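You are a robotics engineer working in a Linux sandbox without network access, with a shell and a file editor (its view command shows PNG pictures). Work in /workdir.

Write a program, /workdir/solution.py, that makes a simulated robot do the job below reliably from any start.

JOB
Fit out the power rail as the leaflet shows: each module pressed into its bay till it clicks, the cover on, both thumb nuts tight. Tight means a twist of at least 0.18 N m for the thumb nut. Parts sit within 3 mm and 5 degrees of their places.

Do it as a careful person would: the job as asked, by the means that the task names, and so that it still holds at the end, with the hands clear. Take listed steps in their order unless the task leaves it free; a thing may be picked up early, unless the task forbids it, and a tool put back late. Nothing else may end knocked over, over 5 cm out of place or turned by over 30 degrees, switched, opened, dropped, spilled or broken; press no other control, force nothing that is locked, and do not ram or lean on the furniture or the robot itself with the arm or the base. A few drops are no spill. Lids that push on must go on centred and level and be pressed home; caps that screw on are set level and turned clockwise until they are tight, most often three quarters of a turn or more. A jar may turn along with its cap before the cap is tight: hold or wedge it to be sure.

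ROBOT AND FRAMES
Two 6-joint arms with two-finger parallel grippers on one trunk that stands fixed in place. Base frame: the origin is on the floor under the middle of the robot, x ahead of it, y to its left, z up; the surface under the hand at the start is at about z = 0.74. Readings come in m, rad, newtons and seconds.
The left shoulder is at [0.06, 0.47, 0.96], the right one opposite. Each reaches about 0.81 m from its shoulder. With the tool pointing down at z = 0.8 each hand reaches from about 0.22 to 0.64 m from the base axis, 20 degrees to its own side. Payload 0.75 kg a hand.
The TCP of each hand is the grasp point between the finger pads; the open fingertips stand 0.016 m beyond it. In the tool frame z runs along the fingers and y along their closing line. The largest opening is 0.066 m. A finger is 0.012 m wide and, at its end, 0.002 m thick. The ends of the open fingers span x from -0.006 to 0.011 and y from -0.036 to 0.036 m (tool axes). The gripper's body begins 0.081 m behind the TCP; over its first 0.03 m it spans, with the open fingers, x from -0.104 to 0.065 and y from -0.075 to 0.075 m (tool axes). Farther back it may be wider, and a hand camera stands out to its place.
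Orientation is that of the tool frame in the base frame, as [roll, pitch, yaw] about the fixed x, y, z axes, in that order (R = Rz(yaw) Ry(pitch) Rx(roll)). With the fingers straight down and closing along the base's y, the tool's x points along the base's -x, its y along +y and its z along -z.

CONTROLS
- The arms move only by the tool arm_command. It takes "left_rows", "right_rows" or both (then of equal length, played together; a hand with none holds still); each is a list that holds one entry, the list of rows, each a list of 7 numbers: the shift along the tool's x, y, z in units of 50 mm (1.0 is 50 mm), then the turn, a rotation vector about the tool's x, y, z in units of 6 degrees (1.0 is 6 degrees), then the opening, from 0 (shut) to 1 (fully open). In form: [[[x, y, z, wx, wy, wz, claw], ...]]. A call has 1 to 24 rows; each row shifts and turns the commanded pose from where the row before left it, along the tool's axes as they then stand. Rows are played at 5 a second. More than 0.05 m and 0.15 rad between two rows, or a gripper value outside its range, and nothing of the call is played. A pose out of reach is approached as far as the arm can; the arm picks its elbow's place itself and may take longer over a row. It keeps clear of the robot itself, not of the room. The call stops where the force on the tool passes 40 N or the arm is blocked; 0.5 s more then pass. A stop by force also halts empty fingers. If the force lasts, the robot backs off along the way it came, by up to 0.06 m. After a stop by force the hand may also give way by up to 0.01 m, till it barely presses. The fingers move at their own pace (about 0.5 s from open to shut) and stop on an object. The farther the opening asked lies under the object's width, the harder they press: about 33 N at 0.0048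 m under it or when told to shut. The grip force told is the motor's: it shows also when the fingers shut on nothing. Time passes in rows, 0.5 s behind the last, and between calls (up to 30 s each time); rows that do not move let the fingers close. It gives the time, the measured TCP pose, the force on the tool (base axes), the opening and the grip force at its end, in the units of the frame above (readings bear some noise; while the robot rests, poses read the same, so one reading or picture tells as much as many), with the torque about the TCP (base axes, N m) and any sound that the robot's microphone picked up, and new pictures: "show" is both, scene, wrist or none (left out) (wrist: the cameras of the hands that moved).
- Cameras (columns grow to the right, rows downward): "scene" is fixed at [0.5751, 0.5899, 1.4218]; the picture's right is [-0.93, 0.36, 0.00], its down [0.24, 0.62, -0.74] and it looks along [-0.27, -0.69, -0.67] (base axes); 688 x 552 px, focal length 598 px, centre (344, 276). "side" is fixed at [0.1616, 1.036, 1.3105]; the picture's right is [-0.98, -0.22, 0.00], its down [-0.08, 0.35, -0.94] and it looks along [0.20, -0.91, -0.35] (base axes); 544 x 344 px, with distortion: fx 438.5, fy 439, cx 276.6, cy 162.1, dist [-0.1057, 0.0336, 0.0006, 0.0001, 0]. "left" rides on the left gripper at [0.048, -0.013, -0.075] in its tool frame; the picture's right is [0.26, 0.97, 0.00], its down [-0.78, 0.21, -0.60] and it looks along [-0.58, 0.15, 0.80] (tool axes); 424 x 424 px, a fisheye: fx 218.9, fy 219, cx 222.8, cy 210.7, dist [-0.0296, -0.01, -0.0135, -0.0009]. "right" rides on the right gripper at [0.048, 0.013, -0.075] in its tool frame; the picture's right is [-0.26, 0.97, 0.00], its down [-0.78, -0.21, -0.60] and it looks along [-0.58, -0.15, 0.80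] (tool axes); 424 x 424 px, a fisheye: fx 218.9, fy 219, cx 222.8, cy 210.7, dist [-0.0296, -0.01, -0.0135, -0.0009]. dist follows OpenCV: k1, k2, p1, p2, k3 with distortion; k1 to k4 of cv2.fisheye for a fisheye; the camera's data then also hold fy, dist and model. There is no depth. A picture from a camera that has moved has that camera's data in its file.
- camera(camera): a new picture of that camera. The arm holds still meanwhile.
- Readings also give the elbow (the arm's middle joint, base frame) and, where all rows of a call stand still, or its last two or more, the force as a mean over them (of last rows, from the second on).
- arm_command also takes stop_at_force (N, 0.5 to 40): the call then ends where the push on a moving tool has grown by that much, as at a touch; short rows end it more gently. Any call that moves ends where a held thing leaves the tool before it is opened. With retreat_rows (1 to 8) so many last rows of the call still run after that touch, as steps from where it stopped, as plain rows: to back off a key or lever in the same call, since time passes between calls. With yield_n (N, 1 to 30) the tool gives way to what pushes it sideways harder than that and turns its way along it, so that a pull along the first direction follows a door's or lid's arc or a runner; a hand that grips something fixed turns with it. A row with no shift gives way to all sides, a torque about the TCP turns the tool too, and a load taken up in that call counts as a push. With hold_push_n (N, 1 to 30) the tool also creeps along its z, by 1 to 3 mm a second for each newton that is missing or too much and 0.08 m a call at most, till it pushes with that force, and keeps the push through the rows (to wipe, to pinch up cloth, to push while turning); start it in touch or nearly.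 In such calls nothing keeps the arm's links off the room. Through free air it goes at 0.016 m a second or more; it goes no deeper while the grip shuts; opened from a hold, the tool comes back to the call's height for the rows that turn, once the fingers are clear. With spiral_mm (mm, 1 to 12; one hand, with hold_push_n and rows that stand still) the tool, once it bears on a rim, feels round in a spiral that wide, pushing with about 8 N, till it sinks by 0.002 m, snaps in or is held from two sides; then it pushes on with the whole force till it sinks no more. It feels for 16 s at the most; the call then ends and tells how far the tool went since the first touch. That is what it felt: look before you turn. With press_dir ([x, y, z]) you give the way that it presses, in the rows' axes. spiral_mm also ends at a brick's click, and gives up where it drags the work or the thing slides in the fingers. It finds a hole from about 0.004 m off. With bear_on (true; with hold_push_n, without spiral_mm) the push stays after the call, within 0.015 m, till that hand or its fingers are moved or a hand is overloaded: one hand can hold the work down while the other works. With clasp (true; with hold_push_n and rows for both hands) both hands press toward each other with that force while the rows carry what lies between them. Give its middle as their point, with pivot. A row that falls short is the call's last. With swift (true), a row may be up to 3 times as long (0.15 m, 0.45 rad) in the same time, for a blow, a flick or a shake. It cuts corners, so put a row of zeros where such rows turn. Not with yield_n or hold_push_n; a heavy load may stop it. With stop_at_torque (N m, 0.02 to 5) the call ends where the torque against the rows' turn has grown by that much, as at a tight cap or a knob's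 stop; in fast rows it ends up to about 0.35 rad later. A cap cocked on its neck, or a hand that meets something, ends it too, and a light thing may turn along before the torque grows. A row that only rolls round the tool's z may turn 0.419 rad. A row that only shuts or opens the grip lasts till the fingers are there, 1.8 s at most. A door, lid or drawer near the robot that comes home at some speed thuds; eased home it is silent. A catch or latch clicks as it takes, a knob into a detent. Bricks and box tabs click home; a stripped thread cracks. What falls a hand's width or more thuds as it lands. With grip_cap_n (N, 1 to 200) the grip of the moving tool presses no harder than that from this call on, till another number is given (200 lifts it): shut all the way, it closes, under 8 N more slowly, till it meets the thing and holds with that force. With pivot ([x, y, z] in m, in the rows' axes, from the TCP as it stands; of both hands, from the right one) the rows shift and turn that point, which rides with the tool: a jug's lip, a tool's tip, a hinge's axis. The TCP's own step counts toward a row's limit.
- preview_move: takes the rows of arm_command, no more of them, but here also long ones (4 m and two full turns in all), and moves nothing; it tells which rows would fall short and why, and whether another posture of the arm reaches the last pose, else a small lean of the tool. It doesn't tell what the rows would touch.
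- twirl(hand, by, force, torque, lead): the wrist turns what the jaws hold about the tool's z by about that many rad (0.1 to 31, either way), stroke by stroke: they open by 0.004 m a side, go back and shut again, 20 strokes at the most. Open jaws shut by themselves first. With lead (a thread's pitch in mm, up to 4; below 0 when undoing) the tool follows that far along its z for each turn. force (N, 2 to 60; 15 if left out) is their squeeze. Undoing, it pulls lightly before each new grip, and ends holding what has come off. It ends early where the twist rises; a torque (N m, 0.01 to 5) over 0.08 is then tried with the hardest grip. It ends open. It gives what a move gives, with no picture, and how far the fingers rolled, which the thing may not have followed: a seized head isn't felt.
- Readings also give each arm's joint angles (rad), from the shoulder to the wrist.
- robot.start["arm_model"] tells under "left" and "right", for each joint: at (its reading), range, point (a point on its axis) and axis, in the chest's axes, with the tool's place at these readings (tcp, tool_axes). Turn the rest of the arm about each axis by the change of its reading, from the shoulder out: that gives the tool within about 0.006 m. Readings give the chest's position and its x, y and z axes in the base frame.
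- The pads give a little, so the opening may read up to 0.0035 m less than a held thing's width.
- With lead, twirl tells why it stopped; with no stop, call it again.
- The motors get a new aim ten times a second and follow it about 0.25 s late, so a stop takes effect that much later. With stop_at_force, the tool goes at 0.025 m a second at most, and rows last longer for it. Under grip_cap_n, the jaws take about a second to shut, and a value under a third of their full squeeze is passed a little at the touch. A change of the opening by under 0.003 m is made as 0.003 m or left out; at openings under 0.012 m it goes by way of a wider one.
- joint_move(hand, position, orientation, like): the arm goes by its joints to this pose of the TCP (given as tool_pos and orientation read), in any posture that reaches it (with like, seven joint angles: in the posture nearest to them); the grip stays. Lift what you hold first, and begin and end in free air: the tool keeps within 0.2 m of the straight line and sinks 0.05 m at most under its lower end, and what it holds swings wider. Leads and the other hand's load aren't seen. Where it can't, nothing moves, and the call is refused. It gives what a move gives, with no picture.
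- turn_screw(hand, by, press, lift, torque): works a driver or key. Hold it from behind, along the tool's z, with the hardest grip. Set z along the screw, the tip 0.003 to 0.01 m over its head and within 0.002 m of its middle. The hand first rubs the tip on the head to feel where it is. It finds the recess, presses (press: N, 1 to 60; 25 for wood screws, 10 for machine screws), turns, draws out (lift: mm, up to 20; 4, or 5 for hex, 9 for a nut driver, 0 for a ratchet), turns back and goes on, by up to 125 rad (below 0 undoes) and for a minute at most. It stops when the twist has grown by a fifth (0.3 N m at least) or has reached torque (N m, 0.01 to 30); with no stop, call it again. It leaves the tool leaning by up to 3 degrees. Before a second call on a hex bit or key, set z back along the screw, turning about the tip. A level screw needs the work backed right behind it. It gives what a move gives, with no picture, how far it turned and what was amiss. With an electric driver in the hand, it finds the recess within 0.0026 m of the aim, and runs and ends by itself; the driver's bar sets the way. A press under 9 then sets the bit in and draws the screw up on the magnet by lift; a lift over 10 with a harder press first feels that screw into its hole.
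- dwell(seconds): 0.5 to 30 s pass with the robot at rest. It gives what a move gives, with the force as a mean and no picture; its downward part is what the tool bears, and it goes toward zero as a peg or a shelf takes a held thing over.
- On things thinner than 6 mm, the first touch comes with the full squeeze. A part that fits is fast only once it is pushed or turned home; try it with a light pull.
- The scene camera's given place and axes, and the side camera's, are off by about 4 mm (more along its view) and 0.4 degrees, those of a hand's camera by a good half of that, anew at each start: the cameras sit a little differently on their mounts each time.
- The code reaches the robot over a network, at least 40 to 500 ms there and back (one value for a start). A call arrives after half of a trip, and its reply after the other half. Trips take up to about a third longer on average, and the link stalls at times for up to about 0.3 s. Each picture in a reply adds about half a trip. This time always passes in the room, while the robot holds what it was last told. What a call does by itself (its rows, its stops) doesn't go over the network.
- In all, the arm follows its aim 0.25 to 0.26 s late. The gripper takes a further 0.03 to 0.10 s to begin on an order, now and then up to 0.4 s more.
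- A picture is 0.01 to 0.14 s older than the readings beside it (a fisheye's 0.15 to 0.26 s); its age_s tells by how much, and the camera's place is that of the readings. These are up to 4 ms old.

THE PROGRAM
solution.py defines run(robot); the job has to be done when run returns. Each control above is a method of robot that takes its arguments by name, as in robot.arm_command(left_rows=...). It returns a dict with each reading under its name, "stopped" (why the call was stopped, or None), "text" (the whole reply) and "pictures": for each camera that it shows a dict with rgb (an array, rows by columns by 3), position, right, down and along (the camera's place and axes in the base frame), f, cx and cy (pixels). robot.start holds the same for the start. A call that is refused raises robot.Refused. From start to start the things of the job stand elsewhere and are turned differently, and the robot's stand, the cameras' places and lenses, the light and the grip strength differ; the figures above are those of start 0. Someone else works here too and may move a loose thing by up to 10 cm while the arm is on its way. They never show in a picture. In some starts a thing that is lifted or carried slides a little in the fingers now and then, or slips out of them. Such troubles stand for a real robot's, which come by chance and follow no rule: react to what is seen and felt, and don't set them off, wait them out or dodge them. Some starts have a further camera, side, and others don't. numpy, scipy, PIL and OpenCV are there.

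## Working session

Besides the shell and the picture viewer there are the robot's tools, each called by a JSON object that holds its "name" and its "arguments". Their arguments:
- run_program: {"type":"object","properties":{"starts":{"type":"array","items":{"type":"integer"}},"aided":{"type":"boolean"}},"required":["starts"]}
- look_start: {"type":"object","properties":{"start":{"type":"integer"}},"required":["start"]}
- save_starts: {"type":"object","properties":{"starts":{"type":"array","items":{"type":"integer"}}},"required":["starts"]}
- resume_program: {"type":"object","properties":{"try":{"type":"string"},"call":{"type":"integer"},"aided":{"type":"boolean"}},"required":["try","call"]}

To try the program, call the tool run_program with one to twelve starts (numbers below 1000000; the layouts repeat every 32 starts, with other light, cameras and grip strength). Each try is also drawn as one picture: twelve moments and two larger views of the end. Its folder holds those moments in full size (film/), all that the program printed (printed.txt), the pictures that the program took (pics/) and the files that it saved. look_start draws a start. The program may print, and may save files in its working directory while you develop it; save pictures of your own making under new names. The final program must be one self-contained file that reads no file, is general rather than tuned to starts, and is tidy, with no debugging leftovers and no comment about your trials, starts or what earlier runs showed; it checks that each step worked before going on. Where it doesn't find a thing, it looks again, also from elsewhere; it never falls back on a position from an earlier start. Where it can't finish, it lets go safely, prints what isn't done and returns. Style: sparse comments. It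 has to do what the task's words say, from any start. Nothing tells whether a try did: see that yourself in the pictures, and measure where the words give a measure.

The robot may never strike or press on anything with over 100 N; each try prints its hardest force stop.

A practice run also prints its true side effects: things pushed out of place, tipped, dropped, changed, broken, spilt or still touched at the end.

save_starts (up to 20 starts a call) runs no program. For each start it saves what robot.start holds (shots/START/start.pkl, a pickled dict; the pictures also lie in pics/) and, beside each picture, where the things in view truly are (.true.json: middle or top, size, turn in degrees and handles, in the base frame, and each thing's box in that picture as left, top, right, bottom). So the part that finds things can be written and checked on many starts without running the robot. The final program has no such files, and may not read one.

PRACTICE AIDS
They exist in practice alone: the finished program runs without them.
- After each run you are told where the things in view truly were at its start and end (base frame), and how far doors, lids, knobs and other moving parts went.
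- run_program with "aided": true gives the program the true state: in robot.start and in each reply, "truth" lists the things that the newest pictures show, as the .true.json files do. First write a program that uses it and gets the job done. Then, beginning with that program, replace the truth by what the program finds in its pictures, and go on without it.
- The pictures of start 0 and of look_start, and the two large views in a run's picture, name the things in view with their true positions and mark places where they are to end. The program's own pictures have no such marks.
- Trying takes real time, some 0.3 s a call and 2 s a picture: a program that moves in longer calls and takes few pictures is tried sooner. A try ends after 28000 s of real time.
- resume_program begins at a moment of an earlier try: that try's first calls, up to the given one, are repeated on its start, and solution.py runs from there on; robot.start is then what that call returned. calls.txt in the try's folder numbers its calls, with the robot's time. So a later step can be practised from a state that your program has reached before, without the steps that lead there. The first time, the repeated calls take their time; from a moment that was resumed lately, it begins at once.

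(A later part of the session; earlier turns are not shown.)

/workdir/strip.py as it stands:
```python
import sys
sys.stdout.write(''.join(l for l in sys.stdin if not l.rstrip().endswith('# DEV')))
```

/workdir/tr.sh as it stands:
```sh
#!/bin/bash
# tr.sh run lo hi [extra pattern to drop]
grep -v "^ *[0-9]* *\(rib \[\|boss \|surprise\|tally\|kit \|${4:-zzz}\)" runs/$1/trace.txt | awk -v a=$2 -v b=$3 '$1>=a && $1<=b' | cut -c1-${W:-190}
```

```bash
cd /workdir; ./tr.sh 024_start37 20 175 "candidate\|at grasp\|next\|gap\|push\|level\|end "
```

```text
  26 blue module candidate [554.8 216.0 773.0] 3 0.71 388 0.90 (559.8 222.0 773.5 tilt 0.3 yaw 13.7)
  26 red module candidate [436.7 -304.4 773.0] 3 0.80 355 0.89 (445.7 -293.1 774.2 tilt 0.4 yaw 85.9)
  26 white module candidate [483.0 147.8 773.0] 3 0.70 301 0.60 (479.1 146.7 774.5 tilt 0.3 yaw 77.7)
  26 white module candidate [469.0 -368.3 773.0] 3 0.79 365 0.57 (465.1 -364.4 774.4 tilt 0.9 yaw 175.6)
  26 thumb nut candidate [569.0 -379.9 760.0] 3 0.74 254 0.88 (566.8 -379.6 760.3 tilt 1.5 yaw 132.4)
  26 thumb nut candidate [647.0 164.4 760.0] 3 0.67 306 0.61 (653.6 164.7 752.5 tilt 37.2 yaw -107.0)
  26 rail goal 0.33 [20.0 -32.0 0.00] 2
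  26 walk left 0.39 -30.00 35.00 [-36.3 -20.2 0.00]
  29 rail 0.68 455 [0.73 -0.30 1.00 -0.01 -0.03 0.03]
  32    moved [-22.6 -2.55 0.07 0.59 0.07 1.73] [6.70 3.20 -4.80]
  33    down [-27.0 -7.25 -0.15 0.67 -0.19 1.33] [-7.70 13.5 4.20]
  39 rail from afar 0.80 550 [5.46 13.5 -1.52 0.20 -0.10 -1.62]
  39 walk right 0.22 0.00 15.00 [-27.7 -15.1 0.00]
  42 rail 0.80 344 [-0.19 0.07 1.00 0.26 0.22 0.10]
  47    moved [-29.3 -10.7 -2.54 0.35 0.31 0.27] [10.5 8.40 -2.00]
  48    down [-30.3 -10.9 -2.64 0.24 0.31 0.40] [3.70 5.10 -0.50]
  53 rail from afar 0.86 549 [-0.78 4.26 -0.92 0.02 -0.19 -1.35]
  53 CHECKPOINT survey
  55 sight red module 0.86 122 contrast 0.83 (447.6 -294.0 773.5 tilt 0.3 yaw 85.6) moved [1.91 -0.92 -0.62]
  55 plan red module right 0.61 lean 50.00 closing [1.00 -0.00 0.00] rests 536
  59 sight red module 0.82 124 contrast 0.63 (448.4 -293.7 774.6 tilt 0.6 yaw -94.9) moved [0.76 0.35 1.03]
  66 grip 0.88 0.87 86 [-0.30 0.01 -0.35 0.06 0.67 -0.02] [0.04 0.00 0.00 0.01 0.06 0.00] gap 44.00
  68 grip 0.84 0.83 87 [-0.08 0.02 0.12 0.04 -0.17 -0.08] [-0.02 -0.00 -0.02 -0.02 -0.04 0.01] gap 44.00
  68 rail 0.76 142 [-0.68 -0.90 0.83 0.04 -0.10 -0.10]
  71    start [0.83 1.76 2.89 0.21 -0.14 -0.08]
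  72    step [0.17 0.10 -2.93 2.29 3.66 0.19] [-1.90 -5.40 2.60]
  74 grip 0.85 0.85 71 [-0.04 -0.03 -0.22 0.01 -0.29 0.10] [-0.03 -0.00 -0.05 -0.01 -0.08 0.01] gap 44.00
  74    corners [-8.25 -8.63 -8.18 -8.57]
  77 fingertips right 0.49 110.00 40.00
  80 rail 0.78 294 [0.28 0.29 -0.55 -0.13 0.04 0.14]
  80 in bay 0.80 100 [-0.09 0.21 18.3 -0.31 0.04 -0.10]
  88   TEXT heard: snap
  91 rail 0.86 303 [-0.36 0.20 -0.07 -0.08 0.03 0.01]
  91 in bay 0.79 92 [-0.06 0.02 1.73 1.22 0.33 -0.03]
  91 CHECKPOINT done1
  94 sight white module 0.71 120 contrast 0.54 (478.0 145.9 773.7 tilt 0.4 yaw -102.4) moved [-1.10 -0.82 -0.84]
  94 plan white module left 3.93 lean 0.00 closing [-1.00 0.00 0.00] rests 680
  98 sight white module 0.75 120 contrast 0.45 (478.2 146.3 773.5 tilt 0.6 yaw 77.8) moved [0.21 0.35 -0.15]
 105 grip 0.68 0.67 88 [0.33 0.03 -0.41 -0.48 -0.01 0.19] [0.00 -0.00 -0.01 -0.00 -0.00 0.01] gap 44.00
 108 put down (474.2 99.7 772.5 tilt 0.2 yaw -149.8) [-0.54 1.11 2.02 0.08 0.16 -0.39] [-7.90 6.70 5.80]
 111 plan white module right 0.44 lean 50.00 closing [-0.00 -1.00 0.00] rests 680
 115 sight white module 0.84 112 contrast 0.12 (474.1 101.4 773.6 tilt 0.2 yaw -150.0) moved [-0.08 1.72 1.08]
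 122 grip 0.57 0.57 85 [-0.37 0.05 0.10 -0.05 -0.21 0.28] [-0.03 0.01 0.04 -0.00 -0.07 0.02] gap 44.00
 125 grip 0.62 0.61 84 [0.52 0.23 -0.44 0.05 -0.08 -0.14] [-0.03 0.01 -0.00 -0.01 -0.05 -0.02] gap 44.00
 125 rail 0.71 92 [-0.05 0.54 1.16 -0.03 -0.04 0.16]
 128    start [-0.05 0.24 -0.39 0.01 0.15 -0.06]
 129    step [-0.11 0.07 -0.48 3.78 2.95 -0.23] [-5.90 -0.80 3.00]
 130    step [-0.28 0.13 -0.91 3.17 2.89 -0.56] [-5.60 -3.00 3.70]
 135 grip 0.60 0.60 83 [0.25 -0.04 -0.33 0.15 0.24 -0.03] [0.04 -0.02 -0.00 0.02 0.08 0.03] gap 44.00
 135 rail 0.74 90 [-0.13 -0.01 -0.27 -0.05 0.00 0.12]
 138    start [1.18 0.49 1.54 0.03 0.06 -0.31]
 139    step [0.14 0.10 -0.53 3.54 3.08 -0.50] [-4.70 -1.30 4.10]
 140    step [-0.34 0.30 -1.20 2.66 3.34 -0.98] [-3.50 -2.30 7.20]
 144 grip 0.61 0.61 84 [-0.04 -0.01 -0.08 -0.04 0.25 0.05] [0.02 -0.01 0.01 0.01 0.07 -0.01] gap 44.00
 144 rail 0.72 88 [-0.31 -0.15 0.17 -0.10 -0.01 0.03]
 147    start [-0.23 -0.40 0.01 0.12 -0.13 -0.30]
 148    step [-0.56 0.48 -0.89 3.32 2.90 -0.36] [-6.60 -2.50 5.60]
 149    step [0.07 0.44 -0.95 3.05 3.13 -0.53] [-1.00 0.50 4.00]
 153 grip 0.61 0.61 84 [0.07 -0.02 -0.01 0.08 -0.09 -0.05] [-0.02 -0.00 -0.00 -0.01 -0.05 -0.00] gap 44.00
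 153 rail 0.75 89 [0.12 0.32 0.20 -0.05 -0.04 0.09]
 154    start [-0.60 -0.15 -0.74 -0.11 0.12 0.35]
 155    step [0.53 0.41 -1.10 3.23 2.71 -0.40] [-6.60 -2.60 4.40]
 156    step [0.15 0.62 -1.23 2.90 3.12 -0.66] [-5.30 -1.20 5.20]
 160 TROUBLE the white module does not go into its bay
 164 put down (605.7 -299.8 772.5 tilt 0.2 yaw -119.8) [0.03 2.31 3.07 0.39 -0.28 0.12] [-8.70 -1.60 8.60]
 171 rail from afar 0.82 489 [1.21 -0.77 -1.51 0.07 -0.21 -0.44]
 173 sight white module 0.74 120 contrast 0.63 (605.8 -297.9 774.4 tilt 0.6 yaw 60.7) moved [0.07 1.88 1.85]
 173 plan white module right 3.23 lean 10.00 closing [-0.00 -1.00 0.00] rests 680
```

```bash
cd /workdir && wc -l src/* && cat build.sh tr.sh
```

```text
   105 src/00_head.py
    45 src/10_kin.py
   140 src/20_cam.py
   147 src/30_fit.py
   177 src/40_parts.py
   187 src/50_arm.py
    63 src/60_terrain.py
   229 src/65_sight.py
   200 src/70_bench.py
    87 src/75_plan.py
   153 src/80_handle.py
   240 src/85_job.py
   104 src/87_cover.py
   176 src/88_nuts.py
    71 src/90_run.py
  2124 total
#!/bin/bash
# build.sh [experiment]  : dev build;  build.sh final : final build
cd /workdir
if [ "$1" = final ]; then cat src/*.py | python3 strip.py > solution.py; else cat src/*.py $1 dev.py > solution.py; fi
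python3 -m py_compile solution.py && wc -l solution.py
#!/bin/bash
# tr.sh run lo hi [extra pattern to drop]
grep -v "^ *[0-9]* *\(rib \[\|boss \|surprise\|tally\|kit \|${4:-zzz}\)" runs/$1/trace.txt | awk -v a=$2 -v b=$3 '$1>=a && $1<=b' | cut -c1-${W:-190}
```

```bash
cd /workdir && cat src/00_head.py src/10_kin.py src/20_cam.py src/30_fit.py
```

```text
"""Fits out the power rail: four modules, the cover and two thumb nuts."""
import copy
import itertools
import math

import cv2
import numpy as np
from scipy.optimize import least_squares
from scipy.spatial.transform import Rotation

X, Y, Z = np.eye(3)
MM = 0.001
DEG = math.pi / 180
SIDES = (-1, 1)
random = np.random.default_rng(0)


class Trouble(Exception):
    """A step did not work."""


# ---------------------------------------------------------------- poses (4 x 4, single or stacked)

def norm(v):
    return np.sqrt(np.einsum("...i,...i", v, v))


def unit(v):
    return v / norm(v)[..., None]


def rot(vector):
    vector = np.asarray(vector, float)
    return Rotation.from_rotvec(vector.reshape(-1, 3)).as_matrix().reshape(*vector.shape, 3)


def spin(axis, angle):
    return rot(np.multiply.outer(angle, axis))


def rotvec(T):
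    return Rotation.from_matrix(T[..., :3, :3].reshape(-1, 3, 3)).as_rotvec().reshape(*T.shape[:-2], 3)


def pose(position=(0, 0, 0), axes=np.eye(3)):
    T = np.zeros(np.broadcast_shapes(np.shape(position)[:-1], axes.shape[:-2]) + (4, 4))
    T[..., :3, :3], T[..., :3, 3], T[..., 3, 3] = axes, position, 1
    return T


def place(T):
    return T[..., :3, 3]


def inv(T):
    back = T[..., :3, :3].swapaxes(-1, -2)
    return pose(-(back @ T[..., :3, 3:])[..., 0], back)


def apply(T, points):
    points = np.asarray(points, float)
    return points @ T[..., :3, :3].swapaxes(-1, -2) + (place(T) if points.ndim == 1 else place(T)[..., None, :])


def shifted(T, by):
    return pose(place(T) + by, T[..., :3, :3])


def turned(T, vector, about):
    return pose(about, rot(vector)) @ shifted(T, -about)


def nudged(T, step):
    return pose(place(T) + step[..., :3], rot(step[..., 3:]) @ T[..., :3, :3])


def offset(T, origin):
    return np.concatenate([place(T) - place(origin), rotvec(T @ inv(origin))], -1)


def apart(A, B):
    step = offset(A, B)
    return norm(step[..., :3]), norm(step[..., 3:])


def between(A, B, shares):
    return nudged(A, np.multiply.outer(shares, offset(B, A)))


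def leeway(shift, turn):
    """Six numbers from mm and degrees, each given once or for every axis."""
    return np.concatenate([np.ones(3) * shift * MM, np.ones(3) * turn * DEG])


def tool_axes(heading, lean):
    """Fingers point down and lean towards the heading; the camera is on the rear side."""
    return spin(Z, heading) @ spin(Y, math.pi - lean)


def tilt(T):
    return np.arccos(np.clip(T[..., 2, 2], -1, 1))


def level(T):
    return pose(place(T), spin(Z, np.arctan2(T[..., 1, 0], T[..., 0, 0])))


# ---------------------------------------------------------------- arm geometry

class Chain:
    """Closed-form kinematics. Angles: swing, shoulder, elbow, forearm roll, wrist pitch, tool roll."""

    JOINTS = [0, 1, 3, 4, 5, 6]

    def __init__(self, start, side):
        model = start["arm_model"][side]
        points, axes, at, ranges = (np.array(model[key])[self.JOINTS] for key in ("point", "axis", "at", "range"))
        self.shoulder = points[1] + start["chest position"]
        upper, fore, hand = points[2] - points[1], points[4] - points[2], model["tcp"] - points[4]
        self.upper, self.fore, self.hand = norm(upper), norm(fore), norm(hand)
        self.crank = math.acos(upper[2] / self.upper) - at[1]
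        self.sign = np.sign([axes[0, 2], 1, 1, axes[3] @ fore, 1, axes[5] @ hand])
        self.limits = np.sort(ranges * self.sign[:, None]).T

    def forward(self, q):
        swing, shoulder, elbow, twist, pitch, roll = np.moveaxis(q, -1, 0)
        R = spin(Z, swing)
        point = self.shoulder + (R @ spin(Y, shoulder + self.crank))[..., 2] * self.upper
        R = R @ spin(Y, shoulder + elbow)
        point = point + R[..., 2] * self.fore
        R = R @ spin(Z, twist) @ spin(Y, pitch) @ spin(Z, roll)
        return pose(point + R[..., 2] * self.hand, R)

    def wrist(self, T):
        """The wrist's place as seen from the shoulder."""
        return place(T) - T[..., :3, 2] * self.hand - self.shoulder

    def inverse(self, T):
        w = self.wrist(T)
        cosine = (norm(w) ** 2 - self.upper ** 2 - self.fore ** 2) / (2 * self.upper * self.fore)
        bend = np.arccos(np.clip(cosine, -1, 1))
        lift = np.arctan2(self.fore * np.sin(bend), self.upper + self.fore * np.cos(bend))
        swing = np.arctan2(w[..., 1], w[..., 0])
        slope = np.arctan2(norm(w[..., :2]), w[..., 2]) - lift
        M = (spin(Z, swing) @ spin(Y, slope + bend)).swapaxes(-1, -2) @ T[..., :3, :3]
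        return np.stack([swing, slope - self.crank, bend + self.crank, np.arctan2(M[..., 1, 2], M[..., 0, 2]),
                         tilt(M), np.arctan2(M[..., 2, 1], -M[..., 2, 0])], -1)

    def jacobian(self, q):
        return offset(self.forward(q + 1e-6 * np.eye(6)), self.forward(q)).T / 1e-6


# ---------------------------------------------------------------- pictures

ANY = np.zeros(3)
LIGHT = np.ones(3) / 3
DARK = -LIGHT
WARM = np.array([0.7, 0.0, -0.7])


def sample(image, pixels):
    flat = np.asarray(pixels, np.float32).reshape(-1, 2)
    grid = np.zeros(((len(flat) // 1024 + 1) * 1024, 2), np.float32)
    grid[:len(flat)] = flat
    values = cv2.remap(image, grid.reshape(-1, 1024, 2), None, cv2.INTER_LINEAR)
    return values.reshape(-1, *image.shape[2:])[:len(flat)].reshape(pixels.shape[:-1] + image.shape[2:])


class Picture:
    """A picture of a hand's fisheye camera. The mask tells which pixels show the room."""

    DIRECTIONS = 12

    def __init__(self, shot):
        self.rgb = cv2.GaussianBlur(np.asarray(shot["rgb"], np.float32), (0, 0), 0.6)
        self.fx, self.fy, self.cx, self.cy = (float(shot[key]) for key in ("f", "fy", "cx", "cy"))
        self.lens = [float(k) for k in shot["dist"][3::-1]]
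        axes = np.array([shot["right"], shot["down"], shot["along"]], float).T
        self.T = pose(shot["position"], Rotation.from_matrix(axes).as_matrix())
        self.mask = np.zeros(self.rgb.shape[:2], np.uint8)
        self.mask[3:-3, 3:-3] = 255
        self.maps = {}

    def taken_from(self, T):
        same = copy.copy(self)
        same.T = T
        return same

    def pixels(self, points):
        """Pixels of points in the camera's own frame."""
        x, y, z = np.moveaxis(points, -1, 0)
        r = np.sqrt(x * x + y * y) + 1e-12
        angle = np.minimum(np.arctan2(r, z), 1.35)
        square, bend = angle * angle, 0.0
        for k in self.lens:
            bend = (bend + k) * square
        scale = (1 + bend) * angle / r
        return np.stack([x * scale * self.fx + self.cx, y * scale * self.fy + self.cy], -1)

    def project(self, points):
        return self.pixels(apply(inv(self.T), points))

    def blank(self, solid):
        """Takes a convex solid, given by its points, out of the mask."""
        hull = cv2.convexHull(np.round(self.project(solid)).astype(np.int32))
        cv2.fillConvexPoly(self.mask, hull, 0)
        cv2.polylines(self.mask, [hull], True, 0, 7)

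    def shows(self, points):
        own = apply(inv(self.T), points)
        return (sample(self.mask, self.pixels(own)) > 250) & (own[..., 2] > 0.47 * norm(own))

    def visible(self, shape, T, others=()):
        """The edge points of a shape at T that this picture shows."""
        eye = apply(inv(T), place(self.T))
        edges = shape.outline(eye)
        edges = edges[self.shows(apply(T, edges[:, 0]))]
        edges = edges[~shape.hides(edges[:, 0], eye, -0.25 * MM)]
        for other in others:
            points = apply(inv(other.T) @ T, edges[:, 0])
            edges = edges[~other.shape.hides(points, apply(inv(other.T), place(self.T)), 0.5 * MM)]
        return edges

    def trace(self, edges, T):
        """Pixels of the edge points and their inward normals in the picture."""
        seen = inv(self.T) @ T
        at = self.pixels(apply(seen, edges[:, 0]))
        along, inward = (self.pixels(apply(seen, edges[:, 0] + 1e-4 * edges[:, k])) - at for k in (1, 2))
        normal = unit(along + 1e-12)[..., ::-1] * [1, -1]
        return at, normal * np.where((normal * inward).sum(-1) < 0, -1, 1)[..., None]

    def steps(self, at, normal, cue, reach):
        """Distance to the best colour step along each normal, and how far it can be trusted."""
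        pitch = 0.5 if reach < 5 else 1.0
        t = np.arange(-reach - 2 * pitch, reach + 2.1 * pitch, pitch)
        line = at[:, None] + t[:, None] * normal[:, None]
        aside = (normal[:, ::-1] * [1.2, -1.2])[:, None]
        profile = sum(sample(self.rgb, line + k * aside) for k in (-1, 0, 1)) / 3
        level = profile.mean(1, keepdims=True)
        level = 0.5 * level + 0.5 * level.mean(2, keepdims=True) + 15
        slope = (profile[:, 2:] - profile[:, :-2]) / (2 * pitch * level)
        response = np.where(cue.any(1)[:, None], (slope * cue[:, None]).sum(2), np.sqrt((slope ** 2).mean(2)))
        left, mid, right = response[:, :-2], response[:, 1:-1], response[:, 2:]
        t = t[2:-2]
        merit = ((mid > left) & (mid >= right)) * np.sqrt(np.clip(mid, 0, 0.25)) * np.exp(-(t / reach) ** 2)
        best = np.arange(len(at)), merit.argmax(1)
        fraction = 0.5 * (left - right)[best] / np.minimum((left - 2 * mid + right)[best], -1e-9)
        trust = (merit[best] > 0) * np.clip((mid[best] - 0.01) / 0.04, 0, 1)
        return t[best[1]] + pitch * np.clip(fraction, -1, 1), trust

    def equations(self, edges, T, reach):
        """How a small shift and turn of T moves the edges, and how far they should move."""
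        at, normal = self.trace(edges, T)
        points = apply(T, edges[:, 0])
        pull = np.stack([((self.project(points + 1e-5 * e) - at) * normal).sum(1) / 1e-5 for e in (X, Y, Z)], 1)
        return np.hstack([pull, np.cross(points - place(T), pull)]), *self.steps(at, normal, edges[:, 3], reach)

    def edge_distances(self):
        """For each direction, each pixel's distance in quarter pixels to a faint and to a clear edge that runs that way."""
        soft = np.log(cv2.GaussianBlur(self.rgb, (0, 0), 0.6) + 15)
        gx, gy = (cv2.Sobel(soft, -1, *order, scale=1 / 8) for order in ((1, 0), (0, 1)))
        xx, yy, xy = (product @ np.float32(LIGHT) for product in (gx * gx, gy * gy, gx * gy))
        angle, size = 0.5 * np.arctan2(2 * xy, xx - yy), np.sqrt(xx + yy)
        grid = np.stack(np.meshgrid(*(np.arange(n) for n in size.shape[::-1])), -1)
        across = np.stack([np.cos(angle), np.sin(angle)], -1)
        crest = (size >= sample(size, grid + across)) & (size >= sample(size, grid - across)) & (self.mask > 0)
        ways = [np.cos(2 * (angle - k * math.pi / self.DIRECTIONS)) > 0.85 for k in range(self.DIRECTIONS)]
        return [[cv2.convertScaleAbs(cv2.distanceTransform(np.uint8(~(crest & way & (size > least))), cv2.DIST_L2, 3).clip(0, 63), alpha=4)
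                 for least in (0.018, 0.05)] for way in ways]

    def edge_map(self, spread):
        if not self.maps:
            self.maps["distances"] = self.edge_distances()
        if spread not in self.maps:
            nearness = np.float32(0.5 * np.exp(-0.5 * (np.arange(256) / 4 / spread) ** 2))
            layers = [cv2.LUT(faint, nearness) + cv2.LUT(clear, nearness) for faint, clear in self.maps["distances"]]
            self.maps[spread] = np.int8([120 * layer - 84 * cv2.blur(layer, (27, 27)) for layer in layers])
        return self.maps[spread]

    def rate(self, shape, edges, poses, spread):
        """A rough measure of how well the edge points at each of many poses match, and how many count."""
        seen = inv(self.T) @ poses
        points, ahead = (np.float32(apply(seen, edges[:, 0] + step * edges[:, 1])) for step in (0, MM))
        at = self.pixels(points)
        run = self.pixels(ahead) - at
        way = np.rint(np.arctan2(run[..., 0], -run[..., 1]) / math.pi * self.DIRECTIONS).astype(int) % self.DIRECTIONS
        u, v = (np.clip(np.rint(at[..., k]).astype(int), 0, self.mask.shape[1 - k] - 1) for k in (0, 1))
        counts = (self.mask[v, u] > 0) & (points[..., 2] > 0.47 * norm(points))
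        counts &= ~shape.hides(edges[:, 0], place(inv(seen))[:, None], -0.25 * MM)
        return np.stack([(self.edge_map(spread)[way, v, u] * counts).sum(1), counts.sum(1)])


# ---------------------------------------------------------------- fitting shapes to pictures

class Shape:
    """Edges to look for and solids that block the view, given in mm and kept in m.

    An edge point holds its place, its direction, the way to its inner side and the colour step going inward."""

    def __init__(self, spacing):
        self.spacing = spacing
        self.edges = np.zeros((0, 4, 3))
        self.boxes = []
        self.barrels = []

    def add(self, points, along, inward, cue):
        rows = np.stack(np.broadcast_arrays(points * MM, along, inward, cue), 1)
        self.edges = np.concatenate([self.edges, rows])

    def line(self, a, b, inward=Z, cue=ANY, trim=1.0):
        a, b = np.array(a, float), np.array(b, float)
        length = norm(b - a) - 2 * trim
        count = max(1, int(length / self.spacing))
        self.add(a + np.outer(trim + (np.arange(count) + 0.5) / count * length, unit(b - a)), unit(b - a), inward, cue)

    def rectangle(self, centre, half_u, half_v, cue=ANY, trim=1.0, v=Y):
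        centre = np.array(centre, float)
        for k in SIDES:
            self.line(centre + k * half_v * v - half_u * X, centre + k * half_v * v + half_u * X, -k * v, cue, trim)
            self.line(centre + k * half_u * X - half_v * v, centre + k * half_u * X + half_v * v, -k * X, cue, trim)

    def circle(self, centre, radius, cue=ANY, count=12):
        out = spin(Z, np.arange(count) * 2 * math.pi / count)[..., 0]
        self.add(centre + radius * out, np.cross(Z, out), -out, cue)

    def box(self, corner, opposite):
        self.boxes.append(np.sort([corner, opposite], 0) * MM)

    def barrel(self, foot, radius, height):
        self.barrels.append((np.array(foot) * MM, radius * MM, height * MM))

    def joined(self, *others):
        """This shape together with others, each given with its place."""
        whole = Shape(self.spacing)
        for shape, at in ((self, np.zeros(3)), *others):
            whole.edges = np.concatenate([whole.edges, shape.edges + np.outer([1, 0, 0, 0], at)])
            whole.boxes += [box + at for box in shape.boxes]
            whole.barrels += [(foot + at, radius, height) for foot, radius, height in shape.barrels]
        return whole

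    def solids(self):
        """The corner points of each solid."""
        ring = spin(Z, np.arange(12) * math.pi / 6)[..., 0]
        return ([np.array(list(itertools.product(*box.T))) for box in self.boxes]
                + [np.vstack([foot + ring * radius, foot + ring * radius + Z * height])
                   for foot, radius, height in self.barrels])

    def outline(self, eye):
        """All edge points, with the flanks of the round pieces as seen from the eye."""
        rows = [self.edges]
        for foot, radius, height in self.barrels:
            to = (eye - foot)[:2]
            half = math.acos(min(1, radius / (norm(to) + 1e-9)))
            for out in spin(Z, math.atan2(to[1], to[0]) + half * np.array(SIDES))[..., 0]:
                rows.append([[foot + out * radius + Z * z, Z, -out, ANY] for z in np.arange(1.5 * MM, height - MM, 2 * MM)])
        return np.concatenate(rows)

    def hides(self, points, eye, margin):
        """Which of the points this shape hides from the eye, all in its own frame."""
        start, ray = (np.moveaxis(v, -1, 0).astype(np.float32, order="C")
                      for v in np.broadcast_arrays(points, eye - points + 1e-9))
        pace, hidden = 1 / ray, np.zeros(ray.shape[1:], bool)

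        def span(axis, low, high):
            a, b = (float(low - margin) - start[axis]) * pace[axis], (float(high + margin) - start[axis]) * pace[axis]
            return np.minimum(a, b), np.maximum(a, b)

        def overlap(*spans):
            near, far = 0, 1
            for a, b in spans:
                near, far = np.maximum(near, a), np.minimum(far, b)
            return near < far

        for low, high in self.boxes:
            hidden |= overlap(*(span(axis, low[axis], high[axis]) for axis in range(3)))
        for foot, radius, height in self.barrels:
            x, y, square = start[0] - foot[0], start[1] - foot[1], ray[0] ** 2 + ray[1] ** 2
            middle = -(x * ray[0] + y * ray[1]) / square
            half = np.sqrt(np.maximum(middle ** 2 - (x ** 2 + y ** 2 - (radius + margin) ** 2) / square, 0))
            hidden |= overlap((middle - half, middle + half), span(2, foot[2], foot[2] + height))
        return hidden


class Fit:
    """A pose, the share of the edge points that agree with it, their number and the information they give."""

    def __init__(self, T, score=0.0, count=0, info=np.zeros((6, 6))):
        self.T, self.score, self.count, self.info = T, score, count, info
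        self.evidence = (score - 0.4) * count if score > 0.4 else score - 0.4


def surest(fits):
    return max(fits, key=lambda fit: fit.evidence)


def refine(pictures, shape, T, slack, others=(), reaches=(6, 4, 3, 3, 2, 2, 1.5), expected=None):
    """Moves T till the shape's edges lie on those of the pictures. Slack is how far it may be from the expected pose."""
    stiff = np.diag(1 / np.square(slack))
    fit = Fit(T)
    for k, reach in enumerate(reaches):
        if k % 3 == 0:
            seen = [(picture, picture.visible(shape, fit.T, others)) for picture in pictures]
        rows = [picture.equations(edges, fit.T, reach) for picture, edges in seen if len(edges)]
        if not rows:
            return Fit(T)
        J, distance, trust = (np.concatenate(part) for part in zip(*rows))
        step, drift = np.zeros(6), offset(fit.T, T if expected is None else expected)
        for _ in range(4):
            weight = trust / (1 + ((distance - J @ step) / (0.3 * reach)) ** 2) ** 2 / (0.5 + 0.15 * reach) ** 2
            info = (J.T * weight) @ J
            step = np.linalg.solve(info + stiff, (J.T * weight) @ distance - stiff @ drift)
        agree = trust * np.exp(-0.5 * ((distance - J @ step) / 0.6) ** 2)
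        fit = Fit(nudged(fit.T, step), agree.sum() / (len(agree) + 5), len(agree), info)
    return fit


def search(pictures, shape, guesses, scatter, others=(), spreads=(4, 3, 2), finalists=6, slack=None, expected=None):
    """The best fit near any of many guessed poses. Scatter is how far the nearest guess may be off."""
    edges = shape.edges[random.permutation(len(shape.edges))[:130]]
    for k, spread in enumerate(spreads):
        if k:
            parents = guesses[random.integers(0, random.integers(1, min(len(guesses), 240) + 1, 1500))]
            guesses = np.concatenate([guesses[:60], nudged(parents, random.normal(size=(1500, 6)) * scatter / k)])
        batches = np.array_split(guesses, len(guesses) // 1000 + 1)
        match, count = sum(np.hstack([p.rate(shape, edges, batch, spread) for batch in batches]) for p in pictures)
        guesses = guesses[np.argsort(-match / (count + 0.5 * count.max() + 1))]
    fits = []
    while len(guesses) and len(fits) < finalists:
        fits.append(refine(pictures, shape, guesses[0], 4 * scatter if slack is None else slack, others, expected=expected))
        guesses = guesses[norm(offset(guesses, guesses[0]) / scatter) > 2.5]
    return surest(fits)


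def refit(picture, shape, T, doubt, others=()):
    """Fits a shape that is within about the doubt of T."""
    guesses = nudged(T, random.normal(size=(1500, 6)) * doubt)
    return search([picture], shape, guesses, np.minimum(0.6 * doubt, leeway(1.2, 2)), others, (3, 2), 4, doubt, T)
```

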